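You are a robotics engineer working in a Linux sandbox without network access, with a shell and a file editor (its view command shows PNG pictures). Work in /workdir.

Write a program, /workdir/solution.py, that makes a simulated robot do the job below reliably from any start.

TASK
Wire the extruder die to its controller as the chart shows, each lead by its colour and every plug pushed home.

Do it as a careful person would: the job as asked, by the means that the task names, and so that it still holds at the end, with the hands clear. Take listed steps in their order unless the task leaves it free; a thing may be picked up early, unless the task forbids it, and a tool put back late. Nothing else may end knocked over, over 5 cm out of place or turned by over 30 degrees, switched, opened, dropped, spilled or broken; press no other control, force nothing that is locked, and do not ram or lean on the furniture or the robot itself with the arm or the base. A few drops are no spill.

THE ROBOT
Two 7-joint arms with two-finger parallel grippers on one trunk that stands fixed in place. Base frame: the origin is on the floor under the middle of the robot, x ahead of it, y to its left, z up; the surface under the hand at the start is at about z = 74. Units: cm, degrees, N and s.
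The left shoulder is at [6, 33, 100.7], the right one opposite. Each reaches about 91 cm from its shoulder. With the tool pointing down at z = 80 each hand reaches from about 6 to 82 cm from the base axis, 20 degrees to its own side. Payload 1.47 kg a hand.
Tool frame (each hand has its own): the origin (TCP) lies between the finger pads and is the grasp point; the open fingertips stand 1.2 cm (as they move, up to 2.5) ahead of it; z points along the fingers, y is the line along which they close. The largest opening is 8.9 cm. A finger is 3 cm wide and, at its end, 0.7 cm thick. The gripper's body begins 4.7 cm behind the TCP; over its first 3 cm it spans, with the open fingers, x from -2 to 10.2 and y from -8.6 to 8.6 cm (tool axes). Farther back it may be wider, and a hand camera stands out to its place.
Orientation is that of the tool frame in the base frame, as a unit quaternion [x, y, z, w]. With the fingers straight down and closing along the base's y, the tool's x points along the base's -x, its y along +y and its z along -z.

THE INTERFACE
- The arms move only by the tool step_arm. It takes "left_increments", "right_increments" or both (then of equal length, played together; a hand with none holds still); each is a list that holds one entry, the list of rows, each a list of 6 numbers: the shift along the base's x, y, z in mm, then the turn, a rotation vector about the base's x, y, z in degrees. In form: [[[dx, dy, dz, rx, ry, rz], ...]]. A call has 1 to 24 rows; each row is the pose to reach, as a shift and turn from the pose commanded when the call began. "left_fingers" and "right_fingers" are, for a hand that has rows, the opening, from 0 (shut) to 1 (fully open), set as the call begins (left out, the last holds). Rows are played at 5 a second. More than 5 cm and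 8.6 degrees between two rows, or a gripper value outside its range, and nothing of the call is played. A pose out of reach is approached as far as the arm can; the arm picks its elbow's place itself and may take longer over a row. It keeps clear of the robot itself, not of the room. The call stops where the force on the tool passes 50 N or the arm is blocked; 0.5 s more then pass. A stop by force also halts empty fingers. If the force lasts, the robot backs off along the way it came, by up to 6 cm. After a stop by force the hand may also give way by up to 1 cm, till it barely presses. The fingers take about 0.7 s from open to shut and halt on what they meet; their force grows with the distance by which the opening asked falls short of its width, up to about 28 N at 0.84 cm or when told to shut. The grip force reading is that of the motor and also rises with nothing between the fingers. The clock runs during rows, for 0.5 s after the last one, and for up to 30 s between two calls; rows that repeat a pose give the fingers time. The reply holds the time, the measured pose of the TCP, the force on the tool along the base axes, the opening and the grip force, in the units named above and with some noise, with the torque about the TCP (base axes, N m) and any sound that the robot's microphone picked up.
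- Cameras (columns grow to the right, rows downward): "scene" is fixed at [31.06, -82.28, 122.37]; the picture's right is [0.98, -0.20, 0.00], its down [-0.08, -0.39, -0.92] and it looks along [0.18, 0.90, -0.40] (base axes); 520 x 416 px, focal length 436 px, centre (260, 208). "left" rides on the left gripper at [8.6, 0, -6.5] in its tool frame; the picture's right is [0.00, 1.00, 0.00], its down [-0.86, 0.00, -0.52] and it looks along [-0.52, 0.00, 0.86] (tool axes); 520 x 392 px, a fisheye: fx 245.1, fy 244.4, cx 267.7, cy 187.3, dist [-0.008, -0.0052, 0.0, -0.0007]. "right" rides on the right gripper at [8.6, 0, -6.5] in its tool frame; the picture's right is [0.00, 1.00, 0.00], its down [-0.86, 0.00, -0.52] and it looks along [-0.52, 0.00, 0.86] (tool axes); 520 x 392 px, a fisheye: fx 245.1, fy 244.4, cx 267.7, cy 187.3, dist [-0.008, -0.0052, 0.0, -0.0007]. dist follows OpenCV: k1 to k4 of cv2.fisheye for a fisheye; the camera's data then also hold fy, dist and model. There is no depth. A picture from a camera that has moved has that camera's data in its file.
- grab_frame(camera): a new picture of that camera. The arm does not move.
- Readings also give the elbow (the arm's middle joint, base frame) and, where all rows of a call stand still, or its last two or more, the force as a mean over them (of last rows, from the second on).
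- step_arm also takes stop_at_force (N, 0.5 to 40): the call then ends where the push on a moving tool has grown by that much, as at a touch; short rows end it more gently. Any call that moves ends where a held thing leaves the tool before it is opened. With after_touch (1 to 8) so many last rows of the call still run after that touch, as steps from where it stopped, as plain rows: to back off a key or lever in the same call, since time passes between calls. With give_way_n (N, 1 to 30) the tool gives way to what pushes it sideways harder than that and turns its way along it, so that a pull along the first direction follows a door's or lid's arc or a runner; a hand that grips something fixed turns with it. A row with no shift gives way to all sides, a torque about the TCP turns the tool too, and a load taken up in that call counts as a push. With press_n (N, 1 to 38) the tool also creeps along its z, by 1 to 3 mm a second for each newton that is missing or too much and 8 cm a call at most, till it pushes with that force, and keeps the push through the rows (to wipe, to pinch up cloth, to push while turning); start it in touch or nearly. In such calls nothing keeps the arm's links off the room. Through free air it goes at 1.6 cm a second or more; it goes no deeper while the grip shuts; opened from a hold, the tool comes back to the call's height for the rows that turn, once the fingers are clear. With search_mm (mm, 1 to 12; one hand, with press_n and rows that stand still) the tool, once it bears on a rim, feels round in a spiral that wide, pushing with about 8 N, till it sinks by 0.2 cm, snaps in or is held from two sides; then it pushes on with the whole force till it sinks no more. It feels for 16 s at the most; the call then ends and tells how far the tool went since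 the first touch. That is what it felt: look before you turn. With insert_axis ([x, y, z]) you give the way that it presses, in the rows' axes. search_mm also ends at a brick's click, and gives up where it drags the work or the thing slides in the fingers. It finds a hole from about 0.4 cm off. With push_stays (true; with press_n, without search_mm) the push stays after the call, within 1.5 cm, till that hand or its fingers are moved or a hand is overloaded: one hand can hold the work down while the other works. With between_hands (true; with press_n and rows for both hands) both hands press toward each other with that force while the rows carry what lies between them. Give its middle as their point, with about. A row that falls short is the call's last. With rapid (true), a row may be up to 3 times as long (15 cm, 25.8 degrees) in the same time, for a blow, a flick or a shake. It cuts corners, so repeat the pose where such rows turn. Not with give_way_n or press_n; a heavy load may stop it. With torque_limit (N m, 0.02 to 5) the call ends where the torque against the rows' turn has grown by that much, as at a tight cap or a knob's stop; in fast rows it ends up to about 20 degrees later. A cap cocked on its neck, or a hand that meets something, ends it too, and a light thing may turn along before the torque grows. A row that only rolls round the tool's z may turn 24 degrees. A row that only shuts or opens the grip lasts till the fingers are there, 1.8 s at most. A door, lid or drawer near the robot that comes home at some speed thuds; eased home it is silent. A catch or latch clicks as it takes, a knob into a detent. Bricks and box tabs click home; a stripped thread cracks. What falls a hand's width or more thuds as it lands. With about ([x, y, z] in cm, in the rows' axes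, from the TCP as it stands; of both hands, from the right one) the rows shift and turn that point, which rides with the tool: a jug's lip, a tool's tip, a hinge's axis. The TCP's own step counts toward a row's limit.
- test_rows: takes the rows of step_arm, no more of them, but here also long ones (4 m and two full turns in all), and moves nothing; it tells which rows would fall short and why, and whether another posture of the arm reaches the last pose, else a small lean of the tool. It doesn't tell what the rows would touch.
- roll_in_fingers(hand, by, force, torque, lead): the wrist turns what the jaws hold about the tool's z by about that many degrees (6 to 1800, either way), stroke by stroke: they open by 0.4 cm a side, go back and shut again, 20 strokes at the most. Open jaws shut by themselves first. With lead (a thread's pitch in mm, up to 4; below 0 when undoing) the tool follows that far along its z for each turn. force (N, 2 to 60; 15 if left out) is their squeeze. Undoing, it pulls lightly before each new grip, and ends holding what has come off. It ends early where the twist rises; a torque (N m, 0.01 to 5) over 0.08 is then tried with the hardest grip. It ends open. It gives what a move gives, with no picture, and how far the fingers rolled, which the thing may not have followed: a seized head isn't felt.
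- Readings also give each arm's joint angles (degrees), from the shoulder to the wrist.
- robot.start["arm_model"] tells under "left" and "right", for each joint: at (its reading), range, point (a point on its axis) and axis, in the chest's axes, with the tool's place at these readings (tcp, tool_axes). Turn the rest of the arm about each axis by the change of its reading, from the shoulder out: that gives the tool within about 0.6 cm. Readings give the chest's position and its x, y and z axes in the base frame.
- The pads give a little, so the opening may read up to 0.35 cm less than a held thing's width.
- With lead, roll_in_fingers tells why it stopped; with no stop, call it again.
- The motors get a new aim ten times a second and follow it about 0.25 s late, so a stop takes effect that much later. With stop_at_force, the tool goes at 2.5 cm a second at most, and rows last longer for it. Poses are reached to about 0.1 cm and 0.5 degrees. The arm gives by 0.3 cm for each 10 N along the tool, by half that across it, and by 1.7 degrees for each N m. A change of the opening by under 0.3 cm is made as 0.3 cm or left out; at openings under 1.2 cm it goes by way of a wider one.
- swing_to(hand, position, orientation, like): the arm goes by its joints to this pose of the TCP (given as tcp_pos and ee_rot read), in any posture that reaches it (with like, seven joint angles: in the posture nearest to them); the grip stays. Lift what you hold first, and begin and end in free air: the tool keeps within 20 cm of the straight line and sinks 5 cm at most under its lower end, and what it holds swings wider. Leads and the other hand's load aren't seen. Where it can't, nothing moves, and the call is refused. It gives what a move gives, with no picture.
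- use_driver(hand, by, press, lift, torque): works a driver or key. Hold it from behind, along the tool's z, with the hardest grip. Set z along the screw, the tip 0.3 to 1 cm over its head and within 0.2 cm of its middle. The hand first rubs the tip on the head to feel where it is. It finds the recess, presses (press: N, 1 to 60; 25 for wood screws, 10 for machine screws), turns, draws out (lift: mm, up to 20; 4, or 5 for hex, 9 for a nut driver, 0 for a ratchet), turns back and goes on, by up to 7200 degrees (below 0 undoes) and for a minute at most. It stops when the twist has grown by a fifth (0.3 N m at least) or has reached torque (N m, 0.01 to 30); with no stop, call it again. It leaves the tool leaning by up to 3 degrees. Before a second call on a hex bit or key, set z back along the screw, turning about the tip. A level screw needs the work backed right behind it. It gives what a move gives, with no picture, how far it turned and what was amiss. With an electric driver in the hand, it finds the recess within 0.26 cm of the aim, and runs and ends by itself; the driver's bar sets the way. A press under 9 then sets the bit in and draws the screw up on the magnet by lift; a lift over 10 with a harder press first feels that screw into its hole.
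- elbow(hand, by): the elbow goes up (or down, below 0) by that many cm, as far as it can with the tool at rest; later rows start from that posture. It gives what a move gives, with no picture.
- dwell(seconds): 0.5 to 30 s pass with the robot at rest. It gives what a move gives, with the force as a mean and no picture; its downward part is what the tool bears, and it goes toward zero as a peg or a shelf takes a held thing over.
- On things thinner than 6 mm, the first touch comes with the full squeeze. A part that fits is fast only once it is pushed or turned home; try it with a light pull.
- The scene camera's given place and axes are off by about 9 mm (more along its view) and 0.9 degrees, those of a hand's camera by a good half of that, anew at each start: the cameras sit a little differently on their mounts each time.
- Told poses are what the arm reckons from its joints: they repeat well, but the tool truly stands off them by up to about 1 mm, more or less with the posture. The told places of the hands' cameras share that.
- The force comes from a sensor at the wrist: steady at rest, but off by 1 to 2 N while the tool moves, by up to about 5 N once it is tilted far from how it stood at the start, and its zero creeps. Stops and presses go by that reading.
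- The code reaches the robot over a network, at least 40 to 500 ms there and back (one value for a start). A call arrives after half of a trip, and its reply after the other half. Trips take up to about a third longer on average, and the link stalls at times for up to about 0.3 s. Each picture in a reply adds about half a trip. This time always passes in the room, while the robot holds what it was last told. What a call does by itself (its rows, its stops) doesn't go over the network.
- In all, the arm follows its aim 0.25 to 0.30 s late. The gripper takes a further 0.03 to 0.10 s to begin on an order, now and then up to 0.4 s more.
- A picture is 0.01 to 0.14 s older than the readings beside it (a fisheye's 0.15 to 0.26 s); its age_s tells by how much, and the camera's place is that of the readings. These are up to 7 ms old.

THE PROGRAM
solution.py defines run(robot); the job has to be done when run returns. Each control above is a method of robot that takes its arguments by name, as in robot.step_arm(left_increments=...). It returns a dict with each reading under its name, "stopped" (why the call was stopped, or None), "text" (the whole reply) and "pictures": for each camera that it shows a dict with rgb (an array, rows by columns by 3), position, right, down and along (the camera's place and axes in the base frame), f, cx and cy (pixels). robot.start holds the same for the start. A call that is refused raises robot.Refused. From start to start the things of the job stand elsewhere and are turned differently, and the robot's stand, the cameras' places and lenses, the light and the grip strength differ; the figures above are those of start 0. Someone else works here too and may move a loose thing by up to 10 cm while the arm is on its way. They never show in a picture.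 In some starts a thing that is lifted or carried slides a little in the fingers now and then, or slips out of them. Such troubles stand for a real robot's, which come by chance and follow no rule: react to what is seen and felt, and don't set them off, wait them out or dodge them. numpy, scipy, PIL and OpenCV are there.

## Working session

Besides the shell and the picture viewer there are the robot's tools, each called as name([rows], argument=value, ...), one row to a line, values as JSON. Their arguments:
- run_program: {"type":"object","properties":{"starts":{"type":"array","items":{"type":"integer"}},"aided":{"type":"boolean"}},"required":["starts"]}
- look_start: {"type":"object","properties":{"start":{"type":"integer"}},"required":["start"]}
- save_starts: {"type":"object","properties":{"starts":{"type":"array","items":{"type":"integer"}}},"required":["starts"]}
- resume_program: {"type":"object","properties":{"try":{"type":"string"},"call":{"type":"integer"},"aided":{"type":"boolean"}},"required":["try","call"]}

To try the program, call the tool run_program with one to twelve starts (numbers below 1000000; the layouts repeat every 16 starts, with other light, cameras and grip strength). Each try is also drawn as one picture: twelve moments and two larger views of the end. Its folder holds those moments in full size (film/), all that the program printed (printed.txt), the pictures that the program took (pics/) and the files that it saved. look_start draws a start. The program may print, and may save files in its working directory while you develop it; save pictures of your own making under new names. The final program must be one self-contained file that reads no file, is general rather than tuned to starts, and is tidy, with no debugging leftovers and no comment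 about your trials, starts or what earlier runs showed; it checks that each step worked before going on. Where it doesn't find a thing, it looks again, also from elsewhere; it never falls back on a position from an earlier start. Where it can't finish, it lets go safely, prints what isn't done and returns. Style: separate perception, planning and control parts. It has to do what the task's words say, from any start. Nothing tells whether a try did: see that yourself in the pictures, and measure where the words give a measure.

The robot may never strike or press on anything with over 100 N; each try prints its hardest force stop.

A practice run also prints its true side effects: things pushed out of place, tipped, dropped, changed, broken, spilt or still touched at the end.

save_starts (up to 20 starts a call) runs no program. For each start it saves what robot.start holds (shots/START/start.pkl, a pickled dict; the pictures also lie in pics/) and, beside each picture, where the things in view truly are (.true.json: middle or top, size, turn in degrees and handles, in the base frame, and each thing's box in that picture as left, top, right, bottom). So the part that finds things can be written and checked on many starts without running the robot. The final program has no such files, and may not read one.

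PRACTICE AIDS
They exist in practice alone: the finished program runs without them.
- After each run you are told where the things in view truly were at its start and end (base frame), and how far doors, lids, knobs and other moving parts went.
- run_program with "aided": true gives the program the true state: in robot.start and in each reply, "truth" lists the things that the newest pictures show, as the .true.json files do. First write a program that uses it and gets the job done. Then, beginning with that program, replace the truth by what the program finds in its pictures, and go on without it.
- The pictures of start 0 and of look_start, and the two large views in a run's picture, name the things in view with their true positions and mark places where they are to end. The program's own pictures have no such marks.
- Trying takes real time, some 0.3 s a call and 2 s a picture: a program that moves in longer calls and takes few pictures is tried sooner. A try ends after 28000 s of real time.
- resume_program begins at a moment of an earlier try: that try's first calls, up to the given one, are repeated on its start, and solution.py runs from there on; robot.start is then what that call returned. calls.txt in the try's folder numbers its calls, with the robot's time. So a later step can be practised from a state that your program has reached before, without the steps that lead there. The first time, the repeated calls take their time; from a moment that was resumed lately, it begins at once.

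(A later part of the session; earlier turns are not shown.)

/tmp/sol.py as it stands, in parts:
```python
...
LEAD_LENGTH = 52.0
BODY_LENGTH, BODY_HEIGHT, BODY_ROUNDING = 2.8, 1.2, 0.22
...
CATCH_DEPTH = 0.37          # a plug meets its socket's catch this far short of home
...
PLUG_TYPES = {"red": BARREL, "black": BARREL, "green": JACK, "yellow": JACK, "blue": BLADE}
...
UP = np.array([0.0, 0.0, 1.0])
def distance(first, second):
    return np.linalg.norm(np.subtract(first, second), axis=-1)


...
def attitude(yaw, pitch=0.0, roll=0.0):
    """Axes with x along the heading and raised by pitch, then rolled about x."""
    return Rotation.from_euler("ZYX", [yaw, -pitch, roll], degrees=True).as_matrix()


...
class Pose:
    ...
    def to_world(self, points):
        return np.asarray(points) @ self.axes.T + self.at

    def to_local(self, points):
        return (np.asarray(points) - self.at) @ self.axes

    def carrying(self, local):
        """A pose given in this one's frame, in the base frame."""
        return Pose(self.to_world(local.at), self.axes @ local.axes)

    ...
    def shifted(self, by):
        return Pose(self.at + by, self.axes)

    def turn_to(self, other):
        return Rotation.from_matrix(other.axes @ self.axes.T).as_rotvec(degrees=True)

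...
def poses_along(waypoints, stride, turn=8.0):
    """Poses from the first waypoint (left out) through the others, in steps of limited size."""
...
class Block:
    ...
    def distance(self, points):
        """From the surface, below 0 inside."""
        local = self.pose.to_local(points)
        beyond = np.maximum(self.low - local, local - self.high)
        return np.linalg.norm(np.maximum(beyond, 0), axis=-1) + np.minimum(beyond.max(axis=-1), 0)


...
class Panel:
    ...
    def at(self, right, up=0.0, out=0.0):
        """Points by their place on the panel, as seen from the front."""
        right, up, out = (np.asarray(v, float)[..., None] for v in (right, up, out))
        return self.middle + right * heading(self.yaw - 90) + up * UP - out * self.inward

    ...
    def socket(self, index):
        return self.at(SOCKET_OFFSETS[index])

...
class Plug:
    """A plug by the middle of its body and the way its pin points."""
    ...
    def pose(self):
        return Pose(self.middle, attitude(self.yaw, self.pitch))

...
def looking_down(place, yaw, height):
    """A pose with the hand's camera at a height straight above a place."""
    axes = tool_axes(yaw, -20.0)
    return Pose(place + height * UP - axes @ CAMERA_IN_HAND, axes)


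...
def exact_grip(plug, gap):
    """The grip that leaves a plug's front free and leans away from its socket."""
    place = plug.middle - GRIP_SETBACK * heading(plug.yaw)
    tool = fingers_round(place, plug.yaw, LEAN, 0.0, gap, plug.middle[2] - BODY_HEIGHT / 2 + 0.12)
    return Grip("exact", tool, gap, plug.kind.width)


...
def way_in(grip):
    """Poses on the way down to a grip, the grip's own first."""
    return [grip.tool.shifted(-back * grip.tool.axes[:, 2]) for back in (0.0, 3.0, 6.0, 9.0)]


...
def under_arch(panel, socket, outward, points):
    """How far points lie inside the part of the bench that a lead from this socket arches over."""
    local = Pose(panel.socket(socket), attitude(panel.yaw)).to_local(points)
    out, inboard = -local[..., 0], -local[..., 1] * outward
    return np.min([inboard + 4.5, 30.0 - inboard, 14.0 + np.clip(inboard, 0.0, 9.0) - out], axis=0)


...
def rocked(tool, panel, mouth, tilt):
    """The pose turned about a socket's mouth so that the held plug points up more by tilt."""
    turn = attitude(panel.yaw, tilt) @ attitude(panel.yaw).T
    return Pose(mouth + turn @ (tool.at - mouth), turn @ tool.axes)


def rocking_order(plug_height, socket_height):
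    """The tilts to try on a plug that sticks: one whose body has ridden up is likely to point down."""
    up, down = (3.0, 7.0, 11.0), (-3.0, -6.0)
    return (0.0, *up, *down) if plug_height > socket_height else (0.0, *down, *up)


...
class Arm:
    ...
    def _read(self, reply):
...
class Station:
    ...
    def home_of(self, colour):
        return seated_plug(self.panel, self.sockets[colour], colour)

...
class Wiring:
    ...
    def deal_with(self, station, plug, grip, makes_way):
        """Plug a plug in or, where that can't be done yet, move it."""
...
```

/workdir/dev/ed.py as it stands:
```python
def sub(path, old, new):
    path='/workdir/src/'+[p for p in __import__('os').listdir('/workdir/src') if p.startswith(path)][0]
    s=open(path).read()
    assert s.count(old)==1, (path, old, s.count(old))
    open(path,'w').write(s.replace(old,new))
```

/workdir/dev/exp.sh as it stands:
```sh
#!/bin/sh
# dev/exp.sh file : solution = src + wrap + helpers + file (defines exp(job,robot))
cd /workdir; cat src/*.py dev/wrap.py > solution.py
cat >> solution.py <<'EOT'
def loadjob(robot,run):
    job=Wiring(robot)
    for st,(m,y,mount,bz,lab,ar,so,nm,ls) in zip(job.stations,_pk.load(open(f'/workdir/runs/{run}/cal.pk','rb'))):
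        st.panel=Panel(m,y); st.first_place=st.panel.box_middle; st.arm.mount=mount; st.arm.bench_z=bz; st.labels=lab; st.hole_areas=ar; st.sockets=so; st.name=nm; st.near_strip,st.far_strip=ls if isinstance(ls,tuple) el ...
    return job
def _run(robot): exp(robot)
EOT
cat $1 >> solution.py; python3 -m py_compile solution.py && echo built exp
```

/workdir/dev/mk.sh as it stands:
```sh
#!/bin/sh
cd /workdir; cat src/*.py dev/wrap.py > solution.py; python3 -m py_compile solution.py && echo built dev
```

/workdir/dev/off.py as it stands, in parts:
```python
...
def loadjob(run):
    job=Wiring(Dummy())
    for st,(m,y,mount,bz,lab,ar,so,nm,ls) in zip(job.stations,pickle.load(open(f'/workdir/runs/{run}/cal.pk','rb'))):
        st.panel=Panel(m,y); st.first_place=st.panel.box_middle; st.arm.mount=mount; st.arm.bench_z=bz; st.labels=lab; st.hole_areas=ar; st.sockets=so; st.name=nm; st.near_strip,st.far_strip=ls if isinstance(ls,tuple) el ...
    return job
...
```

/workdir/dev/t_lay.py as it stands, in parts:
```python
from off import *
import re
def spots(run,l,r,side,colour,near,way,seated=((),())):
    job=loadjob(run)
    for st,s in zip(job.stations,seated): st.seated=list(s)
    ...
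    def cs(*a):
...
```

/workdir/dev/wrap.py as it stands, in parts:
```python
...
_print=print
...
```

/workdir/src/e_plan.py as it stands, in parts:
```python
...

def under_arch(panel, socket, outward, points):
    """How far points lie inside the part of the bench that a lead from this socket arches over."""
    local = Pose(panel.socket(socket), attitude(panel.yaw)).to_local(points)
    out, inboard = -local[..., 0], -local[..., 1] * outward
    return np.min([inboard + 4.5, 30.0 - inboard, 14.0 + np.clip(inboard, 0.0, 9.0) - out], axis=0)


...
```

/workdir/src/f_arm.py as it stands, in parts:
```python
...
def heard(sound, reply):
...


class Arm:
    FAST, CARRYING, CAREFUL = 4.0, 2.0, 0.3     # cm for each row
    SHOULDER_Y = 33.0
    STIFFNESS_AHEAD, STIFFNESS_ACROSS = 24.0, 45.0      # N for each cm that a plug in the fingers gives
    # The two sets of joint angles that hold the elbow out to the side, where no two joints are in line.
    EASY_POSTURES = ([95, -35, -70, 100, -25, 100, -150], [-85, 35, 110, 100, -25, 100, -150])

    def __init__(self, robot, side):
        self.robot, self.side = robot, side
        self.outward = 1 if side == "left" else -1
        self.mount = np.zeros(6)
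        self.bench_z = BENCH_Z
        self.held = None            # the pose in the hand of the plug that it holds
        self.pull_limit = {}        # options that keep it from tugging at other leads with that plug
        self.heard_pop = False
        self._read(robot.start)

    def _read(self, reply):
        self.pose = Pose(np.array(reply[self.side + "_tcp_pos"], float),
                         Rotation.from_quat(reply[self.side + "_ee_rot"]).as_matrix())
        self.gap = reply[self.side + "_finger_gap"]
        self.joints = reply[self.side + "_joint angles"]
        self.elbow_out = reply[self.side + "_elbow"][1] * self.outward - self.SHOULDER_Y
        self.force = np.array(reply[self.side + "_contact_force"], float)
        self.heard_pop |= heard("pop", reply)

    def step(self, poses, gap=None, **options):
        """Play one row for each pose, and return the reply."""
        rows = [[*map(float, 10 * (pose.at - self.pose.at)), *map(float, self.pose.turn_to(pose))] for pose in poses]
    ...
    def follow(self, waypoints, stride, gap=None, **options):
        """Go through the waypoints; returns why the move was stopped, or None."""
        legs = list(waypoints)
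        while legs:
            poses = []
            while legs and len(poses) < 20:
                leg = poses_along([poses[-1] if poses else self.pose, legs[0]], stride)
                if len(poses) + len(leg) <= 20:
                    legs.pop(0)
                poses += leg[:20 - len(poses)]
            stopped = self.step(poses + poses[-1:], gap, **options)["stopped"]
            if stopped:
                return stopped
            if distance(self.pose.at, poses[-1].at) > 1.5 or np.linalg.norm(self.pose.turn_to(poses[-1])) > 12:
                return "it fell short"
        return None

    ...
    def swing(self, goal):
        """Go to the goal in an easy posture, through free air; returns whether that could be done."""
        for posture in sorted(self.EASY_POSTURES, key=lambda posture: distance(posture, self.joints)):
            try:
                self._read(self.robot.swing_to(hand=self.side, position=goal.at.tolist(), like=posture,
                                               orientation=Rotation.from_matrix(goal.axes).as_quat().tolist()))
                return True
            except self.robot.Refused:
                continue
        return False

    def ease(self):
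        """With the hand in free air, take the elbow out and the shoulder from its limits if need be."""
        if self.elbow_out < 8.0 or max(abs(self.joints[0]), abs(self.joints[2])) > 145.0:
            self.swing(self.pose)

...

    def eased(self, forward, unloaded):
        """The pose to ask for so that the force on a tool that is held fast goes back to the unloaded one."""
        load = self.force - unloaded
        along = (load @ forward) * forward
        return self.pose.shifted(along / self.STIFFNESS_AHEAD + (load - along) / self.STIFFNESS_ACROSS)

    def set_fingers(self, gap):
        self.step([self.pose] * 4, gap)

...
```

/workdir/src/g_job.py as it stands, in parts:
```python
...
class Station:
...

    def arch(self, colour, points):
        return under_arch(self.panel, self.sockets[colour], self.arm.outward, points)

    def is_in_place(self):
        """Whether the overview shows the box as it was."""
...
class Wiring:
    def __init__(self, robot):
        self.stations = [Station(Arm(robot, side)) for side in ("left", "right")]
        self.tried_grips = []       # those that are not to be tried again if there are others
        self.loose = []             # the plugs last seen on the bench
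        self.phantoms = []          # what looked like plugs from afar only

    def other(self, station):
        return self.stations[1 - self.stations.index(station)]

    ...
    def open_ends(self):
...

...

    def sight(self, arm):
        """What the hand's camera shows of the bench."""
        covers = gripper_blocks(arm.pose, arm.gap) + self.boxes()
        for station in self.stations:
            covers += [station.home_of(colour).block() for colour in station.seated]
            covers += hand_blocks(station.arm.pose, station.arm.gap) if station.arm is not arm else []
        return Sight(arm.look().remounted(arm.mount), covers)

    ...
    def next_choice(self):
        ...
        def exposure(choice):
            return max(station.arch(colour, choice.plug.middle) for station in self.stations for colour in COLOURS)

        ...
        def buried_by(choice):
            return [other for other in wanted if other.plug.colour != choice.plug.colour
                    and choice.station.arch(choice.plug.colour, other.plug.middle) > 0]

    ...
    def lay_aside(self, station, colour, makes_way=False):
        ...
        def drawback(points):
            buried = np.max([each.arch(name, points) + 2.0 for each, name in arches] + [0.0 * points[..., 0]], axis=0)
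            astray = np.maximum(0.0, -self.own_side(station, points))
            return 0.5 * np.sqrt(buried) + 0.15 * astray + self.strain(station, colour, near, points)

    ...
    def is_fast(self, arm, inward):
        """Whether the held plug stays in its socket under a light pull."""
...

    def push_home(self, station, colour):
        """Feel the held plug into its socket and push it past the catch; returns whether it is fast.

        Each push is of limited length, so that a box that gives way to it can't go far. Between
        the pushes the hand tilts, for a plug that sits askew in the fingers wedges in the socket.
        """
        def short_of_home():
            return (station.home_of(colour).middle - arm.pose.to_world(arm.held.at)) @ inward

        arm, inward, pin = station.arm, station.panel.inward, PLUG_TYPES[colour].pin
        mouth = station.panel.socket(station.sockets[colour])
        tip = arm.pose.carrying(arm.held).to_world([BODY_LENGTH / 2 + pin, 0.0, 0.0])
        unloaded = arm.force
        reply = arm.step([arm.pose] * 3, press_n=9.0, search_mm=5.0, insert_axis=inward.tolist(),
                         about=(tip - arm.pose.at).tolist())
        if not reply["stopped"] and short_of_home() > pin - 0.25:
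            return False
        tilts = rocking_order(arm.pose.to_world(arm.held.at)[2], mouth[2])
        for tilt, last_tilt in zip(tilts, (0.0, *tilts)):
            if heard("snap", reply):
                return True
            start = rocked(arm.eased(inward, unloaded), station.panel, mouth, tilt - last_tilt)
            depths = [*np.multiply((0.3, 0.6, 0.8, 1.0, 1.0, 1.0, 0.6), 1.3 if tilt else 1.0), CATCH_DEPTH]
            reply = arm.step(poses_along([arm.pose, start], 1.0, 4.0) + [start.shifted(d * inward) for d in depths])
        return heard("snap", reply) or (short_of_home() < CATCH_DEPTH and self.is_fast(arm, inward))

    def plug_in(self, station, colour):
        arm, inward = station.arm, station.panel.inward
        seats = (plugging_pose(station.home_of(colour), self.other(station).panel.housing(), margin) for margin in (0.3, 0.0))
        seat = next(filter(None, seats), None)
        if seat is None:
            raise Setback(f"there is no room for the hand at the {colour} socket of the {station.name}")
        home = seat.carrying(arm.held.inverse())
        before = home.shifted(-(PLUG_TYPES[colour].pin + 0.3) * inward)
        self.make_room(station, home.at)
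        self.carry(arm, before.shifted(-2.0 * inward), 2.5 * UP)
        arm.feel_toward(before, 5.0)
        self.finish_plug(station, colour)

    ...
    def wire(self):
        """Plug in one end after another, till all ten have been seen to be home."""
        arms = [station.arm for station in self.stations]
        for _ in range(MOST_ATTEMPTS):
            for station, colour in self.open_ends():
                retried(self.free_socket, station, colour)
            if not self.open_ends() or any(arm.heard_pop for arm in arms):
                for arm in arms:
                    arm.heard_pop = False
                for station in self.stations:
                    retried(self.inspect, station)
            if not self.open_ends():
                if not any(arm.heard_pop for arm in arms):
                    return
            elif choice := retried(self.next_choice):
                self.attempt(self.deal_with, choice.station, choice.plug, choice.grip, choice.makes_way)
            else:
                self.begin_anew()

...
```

View /workdir/runs/028_start141/film.png

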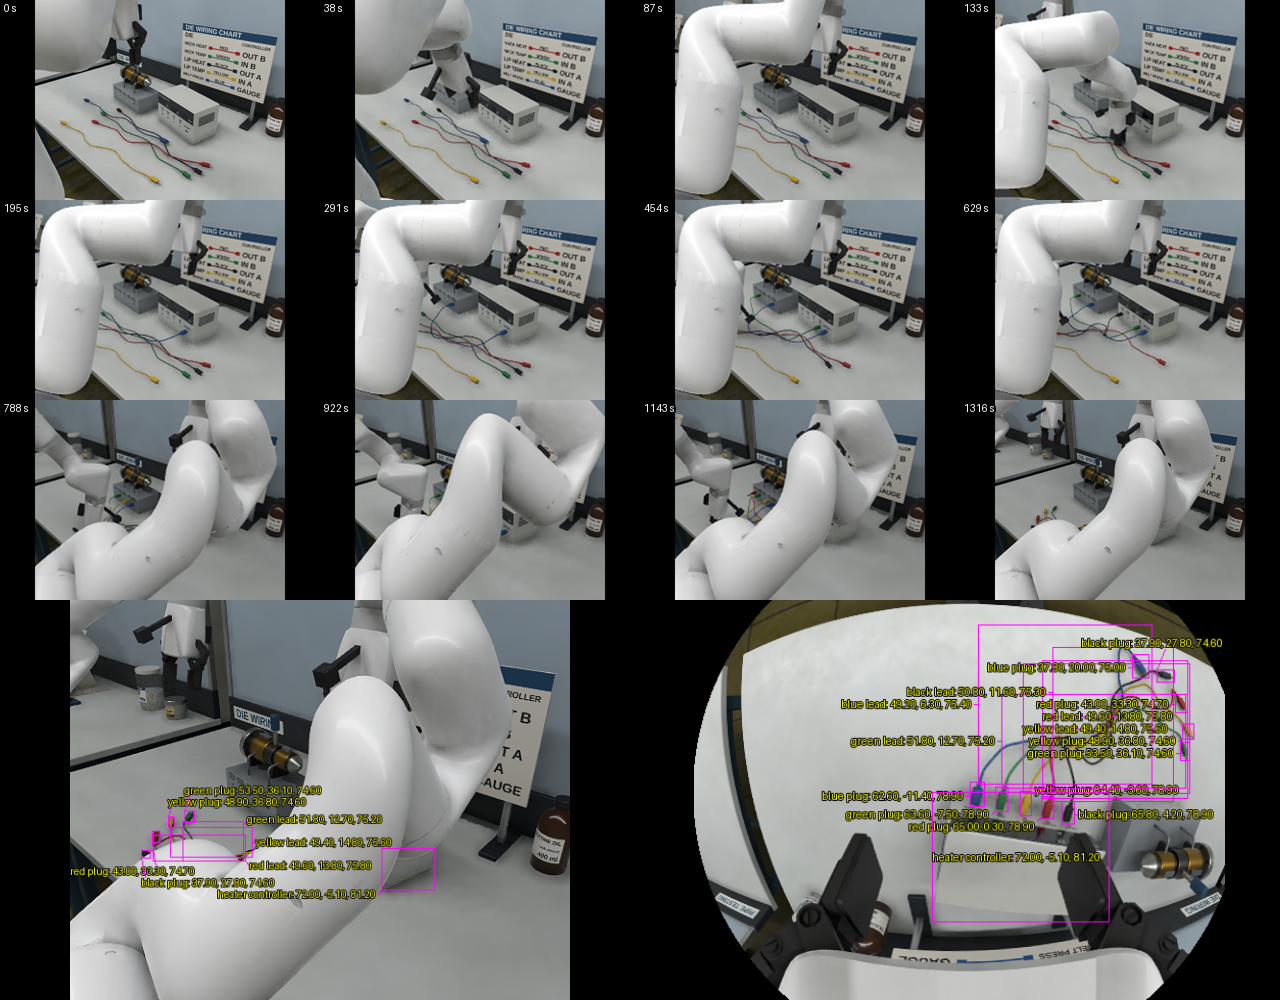

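```bash
cd /workdir; awk '/^186 |^187 |^18[89] |^19[0-9] |^20[0-9] |^21[0-3] /' runs/028_start141/log.txt | cut -c1-250; grep -n 'fell short\|fall short' runs/028_start141/calls.txt | head -3; grep -B6 -- '--- PUSH die blue' runs/028_start149/log.txt | cut -c1-200
```

```text
186 PIC v186r
187 t414 l n13 fing=0.33 [42.65 28.21 85.3 ] y90 l-20.0 F-0,0,0 g 2.87 J-106,31,102,147,-16,42,-79
188 PIC v188l
189 t417 l n9 fing=0.29 [42.64 21.29 78.51] y107 l13.8 F-0,0,-0 g 2.57 J-104,-16,127,139,3,41,-52
190 t419 l n7 stop=4 [42.45 21.6  76.99] y107 l13.8 F-1,0,-0 g 2.57 J-105,-18,129,140,6,38,-55
191 t421 l n4 fing=0 [42.46 21.58 76.88] y107 l13.8 F-1,0,-0 g 1.33 J-106,-18,129,140,6,38,-55
192 t426 l n21  [59.11 27.85 83.73] y-2 l14.4 F-1,-0,-0 g 1.33 J-169,-15,175,127,-1,24,-176
193 t430 l n15  [42.51 21.58 83.75] y107 l13.8 F-1,0,-0 g 1.33 J-117,-2,139,137,-12,50,-43
194 t434 l n15 stop=3 [42.49 21.59 76.93] y107 l13.8 F-1,0,1 g 1.33 J-117,-15,140,140,-1,38,-49 the force on the tool changed by as much
195 t435 l n4 fing=0.26 [42.5  21.58 76.95] y107 l13.8 F0,0,1 g 2.28 J-117,-15,140,139,-1,38,-49
196 t438 l n8  [43.13 19.56 85.63] y107 l13.8 F-1,0,0 g 2.31 J-110,-3,134,133,-10,55,-42
197 t442 l n15 fing=1 [ 56.41  36.68 107.02] y0 l-13.0 F-0,1,0 g 8.87 J-53,42,83,73,-37,110,-159
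198 PIC v198l
199 PIC v199r
200 t448 l n13 fing=0.33 [42.42 28.27 85.41] y90 l-19.7 F-0,0,0 g 2.87 J-107,31,104,148,-16,42,-79
201 PIC v201l
202 t452 l n9 fing=0.24 [42.55 21.37 78.47] y106 l13.9 F-0,1,-0 g 2.07 J-104,-15,127,139,2,40,-52
203 t454 l n7 stop=4 [42.43 21.76 76.9 ] y107 l13.9 F-0,0,0 g 2.07 J-106,-18,129,140,6,38,-54
204 t456 l n2 fing=0.19 [42.43 21.76 76.9 ] y107 l14.0 F-0,0,0 g 1.68 J-106,-18,129,140,6,38,-54
205 t457 l n2 fing=0.14 [42.43 21.76 76.9 ] y107 l13.9 F-0,0,0 g 1.33 J-106,-18,129,140,6,38,-54
206 t458 l n2 fing=0.091 [42.43 21.76 76.9 ] y107 l14.0 F-0,0,0 g 1.28 J-106,-18,129,140,6,38,-54
207 t460 l n2 fing=0.044 [42.43 21.76 76.9 ] y107 l14.0 F-0,0,0 g 1.28 J-106,-18,129,140,6,38,-54
208 t464 l n21  [59.12 27.88 83.76] y-2 l13.9 F-0,-0,-0 g 1.33 J-169,-15,175,126,-1,25,-176
209 t468 l n15  [42.4  21.79 83.77] y107 l13.9 F-0,0,-0 g 1.33 J-117,-2,139,138,-12,50,-42
210 t472 l n15 stop=3 [42.43 21.69 76.95] y107 l14.1 F-1,0,0 g 1.33 J-117,-15,140,140,-3,38,-48 the force on the tool changed by as much
211 t474 l n4 fing=0.26 [42.44 21.69 76.97] y107 l14.1 F-0,0,1 g 2.31 J-117,-15,140,140,-3,38,-48
212 t476 l n8  [42.97 19.54 85.67] y107 l14.1 F0,-0,-0 g 2.31 J-109,-2,134,134,-11,54,-41
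213 t481 l n15 fing=1 [ 56.49  36.72 107.05] y-0 l-12.7 F0,1,0 g 8.87 J-53,43,84,73,-38,111,-158
183 t362 l n9  [61.99  3.46 80.95] y22 l19.8 F-10,-1,1 g 1.6 J170,-52,-123,94,-71,62,-86
184 t365 l n10  [61.82  3.46 80.73] y21 l23.7 F-7,-3,-0 g 1.6 J169,-52,-122,97,-77,62,-82
185 t368 l n12  [62.32  3.61 81.5 ] y21 l10.0 F-7,-4,-2 g 1.6 J167,-58,-117,87,-65,68,-95
186 t370 l n9  [62.46  3.69 81.65] y21 l6.5 F-10,-3,-1 g 1.6 J167,-60,-116,84,-62,71,-99
187 t372 l n11 stop=3 [62.42  3.69 81.62] y21 l7.2 F0,-4,-2 g 1.6 J167,-60,-116,85,-63,70,-98 the force on the tool changed by as much
188 t373 l n11 stop=3 [62.42  3.68 81.63] y21 l7.3 F2,-5,-4 g 1.6 J167,-60,-116,85,-63,70,-98 the force on the tool changed by as much
--- PUSH die blue True off [-0.37  0.01  0.25] turn [ 0.62  6.87 -0.45]
--
--- OUT yellow -0.01
289 t623 l n6 fing=0.29 [60.22  2.76 89.57] y21 l14.2 F0,-0,-0 g 2.56 J169,-42,-122,93,-53,65,-97
290 t627 l n19 stop=4 [62.07  3.54 81.23] y22 l14.0 F0,-0,-0 g 2.56 J170,-52,-125,91,-63,61,-93
291 t629 l n4 fing=0 [62.06  3.54 81.24] y22 l14.0 F0,-0,0 g 1.6 J170,-52,-125,91,-63,61,-93
292 t646 l n3 pres=9 sear=5 [62.27  3.57 81.39] y21 l12.3 F-14,0,3 g 1.6 J171,-55,-122,87,-63,67,-95 the left tool went since the first touch
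293 t648 l n9  [62.65  3.74 81.36] y21 l12.7 F-0,-5,-1 g 1.6 J170,-55,-122,88,-64,66,-95 heard: snap
--- PUSH die blue True off [0.08 0.03 0.1 ] turn [ 1.83  1.2  -0.55]
```

```bash
cd /workdir; awk '/^18[1-6] /' runs/028_start141/log.txt | cut -c1-200; grep -A3 '^186 ' runs/028_start141/log.txt | cut -c1-200;  cat > dev/x_post.py <<'EOT'
def exp(robot):
    job=loadjob(robot,'028_start141'); st=job.stations[0]; arm=st.arm
    plug=Plug('black',np.array([42.2,22.6,74.6]),107.0); grip=exact_grip(plug,2.6)
    look=looking_down((plug.middle+grip.place)/2,90.0,19.8)
    home=exact_grip(st.home_of('black'),1.3).tool
    def test():
        way=[look,way_in(grip)[-1],grip.tool,grip.tool.shifted(7*UP),home.shifted(2.5*UP-3*st.panel.inward),home]
        rows=[[*map(float, 10 * (pose.at - arm.pose.at)), *map(float, arm.pose.turn_to(pose))] for pose in way]
        r=robot.test_rows(left_increments=[rows]); _print(arm.joints,list(r.keys()),r['text'][:700])
    test()
    arm._read(robot.swing_to(hand='left',position=arm.pose.at.tolist(),like=Arm.EASY_POSTURES[0],orientation=Rotation.from_matrix(arm.pose.axes).as_quat().tolist()))
    test()
    st.seated=['blue','green']; job.stations[1].seated=['blue','green']
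    job.deal_with(st,plug,grip,False)
EOT
sh dev/exp.sh dev/x_post.py
```

```text
181 t402 l n9  [63.54 31.75 81.3 ] y-5 l13.8 F1,1,-0 g 1.28 J-60,55,71,111,-71,52,-142 heard: snap
182 t403 l n4 fing=0.26 [63.45 31.72 81.27] y-5 l13.8 F-1,0,-0 g 2.28 J-60,55,71,112,-71,52,-141
183 t406 l n7  [61.27 31.83 90.03] y-5 l13.8 F-0,-0,-0 g 2.28 J-69,48,84,114,-61,58,-146
184 t408 l n6 fing=1 [ 56.43  36.63 107.04] y-0 l-13.0 F-1,0,0 g 8.87 J-53,42,83,73,-37,110,-159
185 PIC v185l
186 PIC v186r
186 PIC v186r
    loose bla 54,-25,-94 | bla 43,23,106 | red 39,19,117 | red 58,-26,-77 | yel 37,34,94 | yel 41,-18,-86
=== NEXT ('die', 'black [42.55 22.59 74.64] y106 p0', 'exact gap2.6 w1.30 c0.00 y106 roll0 [42.85 21.53 76.93]', '') 
187 t414 l n13 fing=0.33 [42.65 28.21 85.3 ] y90 l-20.0 F-0,0,0 g 2.87 J-106,31,102,147,-16,42,-79
built exp
```

resume_program(try="028_start141", call=184)

```text
start 141: the program ran to its end; ended at 453 s after 15 calls; force stops 0; side effects: none; picture: runs/029_start141/film.png
truly, at the start (base frame, cm): yellow lead middle [38.8, 8.4, 74.2]; yellow plug middle [36.7, 34.6, 74.6], turned 5.0 degrees; yellow plug middle [40.9, -17.9, 74.6], turned -175.0 degrees; red lead middle [51.3, -0.3, 74.4]; red plug middle [46.7, 25.2, 74.6], turned 13.0 degrees; red plug middle [57.9, -25.3, 74.6], turned -158.0 degrees; blue lead middle [56.2, 20.1, 74.3]; blue plug middle [55.2, 46.1, 74.6], turned 3.0 degrees; blue plug middle [57.5, -5.9, 75.0], turned -175.0 degrees; green lead middle [51.9, 2.4, 74.2]; green plug middle [53.3, 28.7, 74.6], turned -3.0 degrees; green plug middle [49.7, -23.7, 74.6], turned 178.0 degrees; black lead middle [57.1, 0.3, 74.2]; black plug middle [60.4, 26.0, 74.6], turned -7.0 degrees; black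 plug middle [53.6, -25.2, 74.6], turned -180.0 degrees; extruder die middle [71.9, 26.9, 85.7], turned -97.0 degrees
truly, at the end (base frame, cm): yellow lead middle [38.8, 8.4, 74.2]; yellow plug middle [36.7, 34.6, 74.6], turned 5.0 degrees; yellow plug middle [40.9, -17.9, 74.6], turned -175.0 degrees; red lead middle [55.1, 0.8, 74.8]; red plug middle [42.5, 19.7, 74.6], turned 67.0 degrees; red plug middle [57.8, -24.6, 74.6], turned -172.0 degrees; blue lead middle [54.8, 8.5, 76.3]; blue plug middle [63.0, 19.9, 78.9], turned -98.0 degrees; blue plug middle [62.6, -11.4, 78.9], turned -102.0 degrees; green lead middle [55.8, 12.2, 76.0]; green plug middle [64.7, 31.7, 78.9], turned -96.0 degrees; green plug middle [63.6, -7.5, 78.9], turned -101.0 degrees; black lead middle [56.5, 6.9, 75.4]; black plug middle [64.1, 27.8, 78.9], turned -96.0 degrees; black plug middle [54.0, -18.9, 74.6], turned 172.0 degrees; extruder die middle [71.9, 26.9, 85.7], turned -97.0 degrees
[-53.1, 41.8, 82.7, 72.6, -37.0, 110.2, -158.9] ['stopped', 'text', 'every row is in reach', 'pictures'] every row is in reach
[128.2, -37.2, -104.1, 73.1, -31.6, 107.5, -162.1] ['stopped', 'text', 'every row is in reach', 'pictures'] every row is in reach
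```

```bash
cd /workdir; awk '/^17[2-9] |^18[0-8] |CLOSE blue/' runs/028_start149/log.txt | cut -c1-220
```

```text
--- CLOSE blue [ 50.87 -24.46  74.62] y-88 p0 exact gap2.9 w1.60 c0.00 y-88 roll0 [ 50.83 -23.37  76.9 ] 
172 t331 l n13 fing=0.33 [46.8  26.65 85.39] y90 l-20.1 F0,-0,-1 g 2.88 J91,-39,-90,138,-27,45,-69
173 PIC v173l
--- CLOSE blue [46.75 21.28 74.63] y92 p0 exact gap2.4 w1.60 c0.10 y92 roll0 [46.78 20.18 76.93] 
174 t334 l n9 fing=0.27 [46.77 19.76 78.44] y92 l14.1 F0,-0,-1 g 2.36 J146,-27,-122,129,-47,53,-30
175 t336 l n7 stop=4 [46.82 20.12 76.95] y92 l14.2 F0,-1,-1 g 2.36 J148,-30,-124,129,-50,53,-29
176 t338 l n4 fing=0 [46.82 20.12 76.96] y92 l14.2 F0,-0,-0 g 1.6 J148,-30,-124,129,-50,53,-29
177 t339 r n3  [ 52.28 -30.27 107.05] y0 l-13.1 F0,0,-0 g 8.88 J120,-30,-96,86,-24,102,-156
178 t343 l n18  [59.51  2.57 81.22] y21 l14.0 F0,-0,-1 g 1.6 J168,-52,-121,96,-66,62,-88
179 t345 l n8 stop=5 [61.33  3.33 81.26] y21 l14.0 F0,-1,-1 g 1.6 J168,-53,-122,93,-65,62,-91
180 t355 l n3 pres=9 sear=5 [62.09  3.52 81.3 ] y22 l13.4 F-1,0,-0 g 1.6 J169,-54,-122,90,-65,64,-93 the left tool went since the first touch it sank and bears again, or is held from
181 t358 l n9  [62.14  3.53 81.31] y22 l13.1 F-5,1,1 g 1.6 J169,-55,-122,90,-64,65,-93
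182 t360 l n9  [62.12  3.56 81.15] y22 l15.9 F-6,-1,-0 g 1.6 J169,-54,-122,92,-67,63,-91
183 t362 l n9  [61.99  3.46 80.95] y22 l19.8 F-10,-1,1 g 1.6 J170,-52,-123,94,-71,62,-86
184 t365 l n10  [61.82  3.46 80.73] y21 l23.7 F-7,-3,-0 g 1.6 J169,-52,-122,97,-77,62,-82
185 t368 l n12  [62.32  3.61 81.5 ] y21 l10.0 F-7,-4,-2 g 1.6 J167,-58,-117,87,-65,68,-95
186 t370 l n9  [62.46  3.69 81.65] y21 l6.5 F-10,-3,-1 g 1.6 J167,-60,-116,84,-62,71,-99
187 t372 l n11 stop=3 [62.42  3.69 81.62] y21 l7.2 F0,-4,-2 g 1.6 J167,-60,-116,85,-63,70,-98 the force on the tool changed by as much
188 t373 l n11 stop=3 [62.42  3.68 81.63] y21 l7.3 F2,-5,-4 g 1.6 J167,-60,-116,85,-63,70,-98 the force on the tool changed by as much
```

```bash
cd /workdir; grep -n 'heard' src/*.py dev/wrap.py | cut -c1-150; cat > /tmp/e4.py <<'EOT'
from ed import sub
old=open('/workdir/src/g_job.py').read()
a=old.index('    def push_home('); b=old.index('    def plug_in(')
new='''    def push_home(self, station, colour):
        """Feel the held plug into its socket and push it past the catch; returns whether it is fast.

        Between the pushes the hand tilts, for a plug that sits askew in the fingers wedges in the
        socket. They end where the box gives way.
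        """
        def short_of_home():
            return (station.home_of(colour).middle - arm.pose.to_world(arm.held.at)) @ inward

        arm, inward, pin = station.arm, station.panel.inward, PLUG_TYPES[colour].pin
        mouth = station.panel.socket(station.sockets[colour])
        tip = arm.pose.carrying(arm.held).to_world([BODY_LENGTH / 2 + pin, 0.0, 0.0])
        arm.tare()
        reply = arm.step([arm.pose] * 3, press_n=9.0, search_mm=5.0, insert_axis=inward.tolist(),
                         about=(tip - arm.pose.at).tolist())
        if not (reply["stopped"] or arm.heard_snap) and short_of_home() > pin - 0.25:
            return False
        tilts = rocking_order(arm.pose.to_world(arm.held.at)[2], mouth[2])
        for tilt, last_tilt in zip(tilts, (0.0, *tilts)):
            if arm.heard_snap or short_of_home() < -0.4:
                break
            arm.push(rocked(arm.eased(inward), station.panel, mouth, tilt - last_tilt), inward, 26.0 if tilt else 22.0)
        arm.step([arm.eased(inward)] * 2)
        self.doubts |= not arm.heard_snap
        return arm.heard_snap or (short_of_home() < CATCH_DEPTH and self.is_fast(arm, inward))

'''
open('/workdir/src/g_job.py','w').write(old[:a]+new+old[b:])
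old=open('/workdir/src/f_arm.py').read()
a=old.index('    def eased('); b=old.index('    def set_fingers(')
new='''    def tare(self):
        """Count the load and listen for a snap from now on."""
        self.unloaded, self.heard_snap = self.force, False

    def eased(self, forward):
        """The pose to ask for to take the load off a tool that is held fast."""
        load = self.force - self.unloaded
        along = (load @ forward) * forward
        return self.pose.shifted(along / self.STIFFNESS_AHEAD + (load - along) / self.STIFFNESS_ACROSS)

    def push(self, start, forward, force):
        """Push from a start in a few goes of limited length, till it is with that force or something snaps."""
        missing = force
        for _ in range(3):
            goal = start.shifted(missing / self.STIFFNESS_AHEAD * forward)
            self.step(poses_along([self.pose, start, goal], 0.3, 4.0) + [goal] * 2)
            start, missing = self.pose, force + (self.force - self.unloaded) @ forward
            if self.heard_snap or missing < 3.0:
                return

'''
open('/workdir/src/f_arm.py','w').write(old[:a]+new+old[b:])
sub('f','= 24.0, 45.0  ','= 22.0, 45.0  ')
sub('f','''        self.heard_pop = False
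        self._read(robot.start)
''','''        self.heard_pop = self.heard_snap = False
        self.fell_short = False     # in its present posture
        self._read(robot.start)
        self.unloaded = self.force
''')
sub('f','''        self.heard_pop |= heard("pop", reply)

    def step''','''        self.heard_pop |= heard("pop", reply)
        self.heard_snap |= heard("snap", reply)

    def step''')
sub('f','''                return "it fell short"''','''                self.fell_short = True
                return "it fell short"''')
sub('f','''        """Go to the goal in an easy posture, through free air; returns whether that could be done."""
        for posture in sorted(self.EASY_POSTURES, key=lambda posture: distance(posture, self.joints)):
            try:
                self._read(self.robot.swing_to(hand=self.side, position=goal.at.tolist(), like=posture,
                                               orientation=Rotation.from_matrix(goal.axes).as_quat().tolist()))
                return True
            except self.robot.Refused:
                continue
        return False
''','''        """Go through free air to the goal in the nearer easy posture, or in the other one after falling short."""
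        for posture in sorted(self.EASY_POSTURES, key=lambda easy: distance(easy, self.joints), reverse=self.fell_short):
            with contextlib.suppress(self.robot.Refused):
                self._read(self.robot.swing_to(hand=self.side, position=goal.at.tolist(), like=posture,
                                               orientation=Rotation.from_matrix(goal.axes).as_quat().tolist()))
                self.fell_short = False
                return
''')
sub('f','''        if self.elbow_out < 8.0 or max''','''        if self.fell_short or self.elbow_out < 8.0 or max''')
sub('g','''        self.phantoms = []          # what looked like plugs from afar only
''','''        self.phantoms = []          # what looked like plugs from afar only
        self.doubts = False         # whether a plug went in without a snap since the sockets were looked at
''')
sub('g','''            if not self.open_ends() or any(arm.heard_pop for arm in arms):
                for arm in arms:
                    arm.heard_pop = False
''','''            if not self.open_ends() or are_in_doubt():
                self.doubts = arms[0].heard_pop = arms[1].heard_pop = False
''')
sub('g','''                if not any(arm.heard_pop for arm in arms):
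''','''                if not are_in_doubt():
''')
sub('g','''        arms = [station.arm for station in self.stations]
        for _ in range(MOST''','''        def are_in_doubt():
            return self.doubts or any(arm.heard_pop for arm in arms)

        arms = [station.arm for station in self.stations]
        for _ in range(MOST''')
# arch depth by span
sub('e','''def under_arch(panel, socket, outward, points):
    """How far points lie inside the part of the bench that a lead from this socket arches over."""
    local = Pose(panel.socket(socket), attitude(panel.yaw)).to_local(points)
    out, inboard = -local[..., 0], -local[..., 1] * outward
    return np.min([inboard + 4.5, 30.0 - inboard, 14.0 + np.clip(inboard, 0.0, 9.0) - out], axis=0)
''','''def under_arch(home, far_home, outward, points):
    """How far points lie inside the part of the bench that a lead arches over from the first of its two homes."""
    local = home.pose.to_local(points)
    out, inboard = BODY_LENGTH / 2 - local[..., 0], -local[..., 1] * outward
    depth = np.sqrt(max(0.0, LEAD_LENGTH ** 2 - distance(home.middle, far_home.middle) ** 2)) / 2 - 2.0
    reach = np.minimum(14.0 + np.maximum(inboard, 0.0), max(depth, 14.0))
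    return np.min([inboard + 4.5, 30.0 - inboard, reach - out], axis=0)
''')
sub('g','''    def arch(self, colour, points):
        return under_arch(self.panel, self.sockets[colour], self.arm.outward, points)

''','')
sub('g','''    def sight(self, arm):''','''    def arch(self, station, colour, points):
        return under_arch(station.home_of(colour), self.other(station).home_of(colour), station.arm.outward, points)

    def sight(self, arm):''')
sub('g','max(station.arch(colour, choice.plug.middle) for','max(self.arch(station, colour, choice.plug.middle) for')
sub('g','choice.station.arch(choice.plug.colour, other.plug.middle)','self.arch(choice.station, choice.plug.colour, other.plug.middle)')
sub('g','each.arch(name, points)','self.arch(each, name, points)')
EOT
PYTHONPATH=dev python3 /tmp/e4.py; cd dev; python3 t_lay.py; python3 off.py 028_start141 v116l v117r blue blue 2>&1 | tail -12; ls ../runs/028_start141/v11*png
```

```text
src/f_arm.py:8:def heard(sound, reply):
src/f_arm.py:9:    return any("heard" in line and sound in line for line in reply.get("text", "").splitlines())
src/f_arm.py:26:        self.heard_pop = False
src/f_arm.py:36:        self.heard_pop |= heard("pop", reply)
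src/f_arm.py:129:        self.heard_pop |= heard("pop", reply)
src/g_job.py:489:            if heard("snap", reply):
src/g_job.py:494:        return heard("snap", reply) or (short_of_home() < CATCH_DEPTH and self.is_fast(arm, inward))
src/g_job.py:599:            if not self.open_ends() or any(arm.heard_pop for arm in arms):
src/g_job.py:601:                    arm.heard_pop = False
src/g_job.py:605:                if not any(arm.heard_pop for arm in arms):
022_start125 black [60. 26.] [(43, 22), (42, 19), (42, 16), (42, 14), (42, 24)]
022_start125 green [53. 28.] [(42, 24), (42, 27), (41, 16), (42, 21), (40, 14)]
022_start125 blue [52. -5.] [(56, -1), (55, 2), (45, -2), (53, 4), (57, 3)]
022_start125 red [ 55. -10.] [(41, 0), (39, 1), (43, -2), (44, 0), (42, 12)]
022_start125 red [60.  1.] [(41, 1), (42, -2), (56, -1), (54, -2), (44, 0)]
die red [46.91 25.08 74.64] y103 exact gap2.6 c0.00 y103 roll0 [47.01 24.59 74.52]
die black [42.88 23.62 74.64] y116 exact gap2.6 c0.00 y116 roll0 [43.1  23.17 74.52]
die green [53.33 28.4  74.64] y84 exact gap2.6 c0.00 y84 roll0 [53.28 27.9  74.52]
die yellow [36.91 34.23 74.64] y94 exact gap2.6 c0.00 y94 roll0 [36.95 33.73 74.52]
controller red [ 57.96 -25.32  74.64] y-70 exact gap2.6 c0.00 y-70 roll0 [ 57.79 -24.85  74.53]
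controller black [ 53.57 -25.36  74.64] y-95 exact gap2.6 c0.00 y-95 roll0 [ 53.62 -24.86  74.53]
controller green [ 49.66 -23.34  74.64] y-92 exact gap2.6 c0.00 y-92 roll0 [ 49.68 -22.84  74.53]
controller yellow [ 40.9  -17.6   74.64] y-86 exact gap2.6 c0.00 y-86 roll0 [ 40.86 -17.11  74.53]
1.6s
-> die green [53.33 28.4  74.64] y84 exact gap2.6 c0.00 y84 roll0 [53.28 27.9  74.52] False
../runs/028_start141/v116l.png
../runs/028_start141/v117r.png
../runs/028_start141/v119l.png
```

```bash
cd /workdir; sh dev/mk.sh; cp -r src bak/src_030
```

```text
built dev
```

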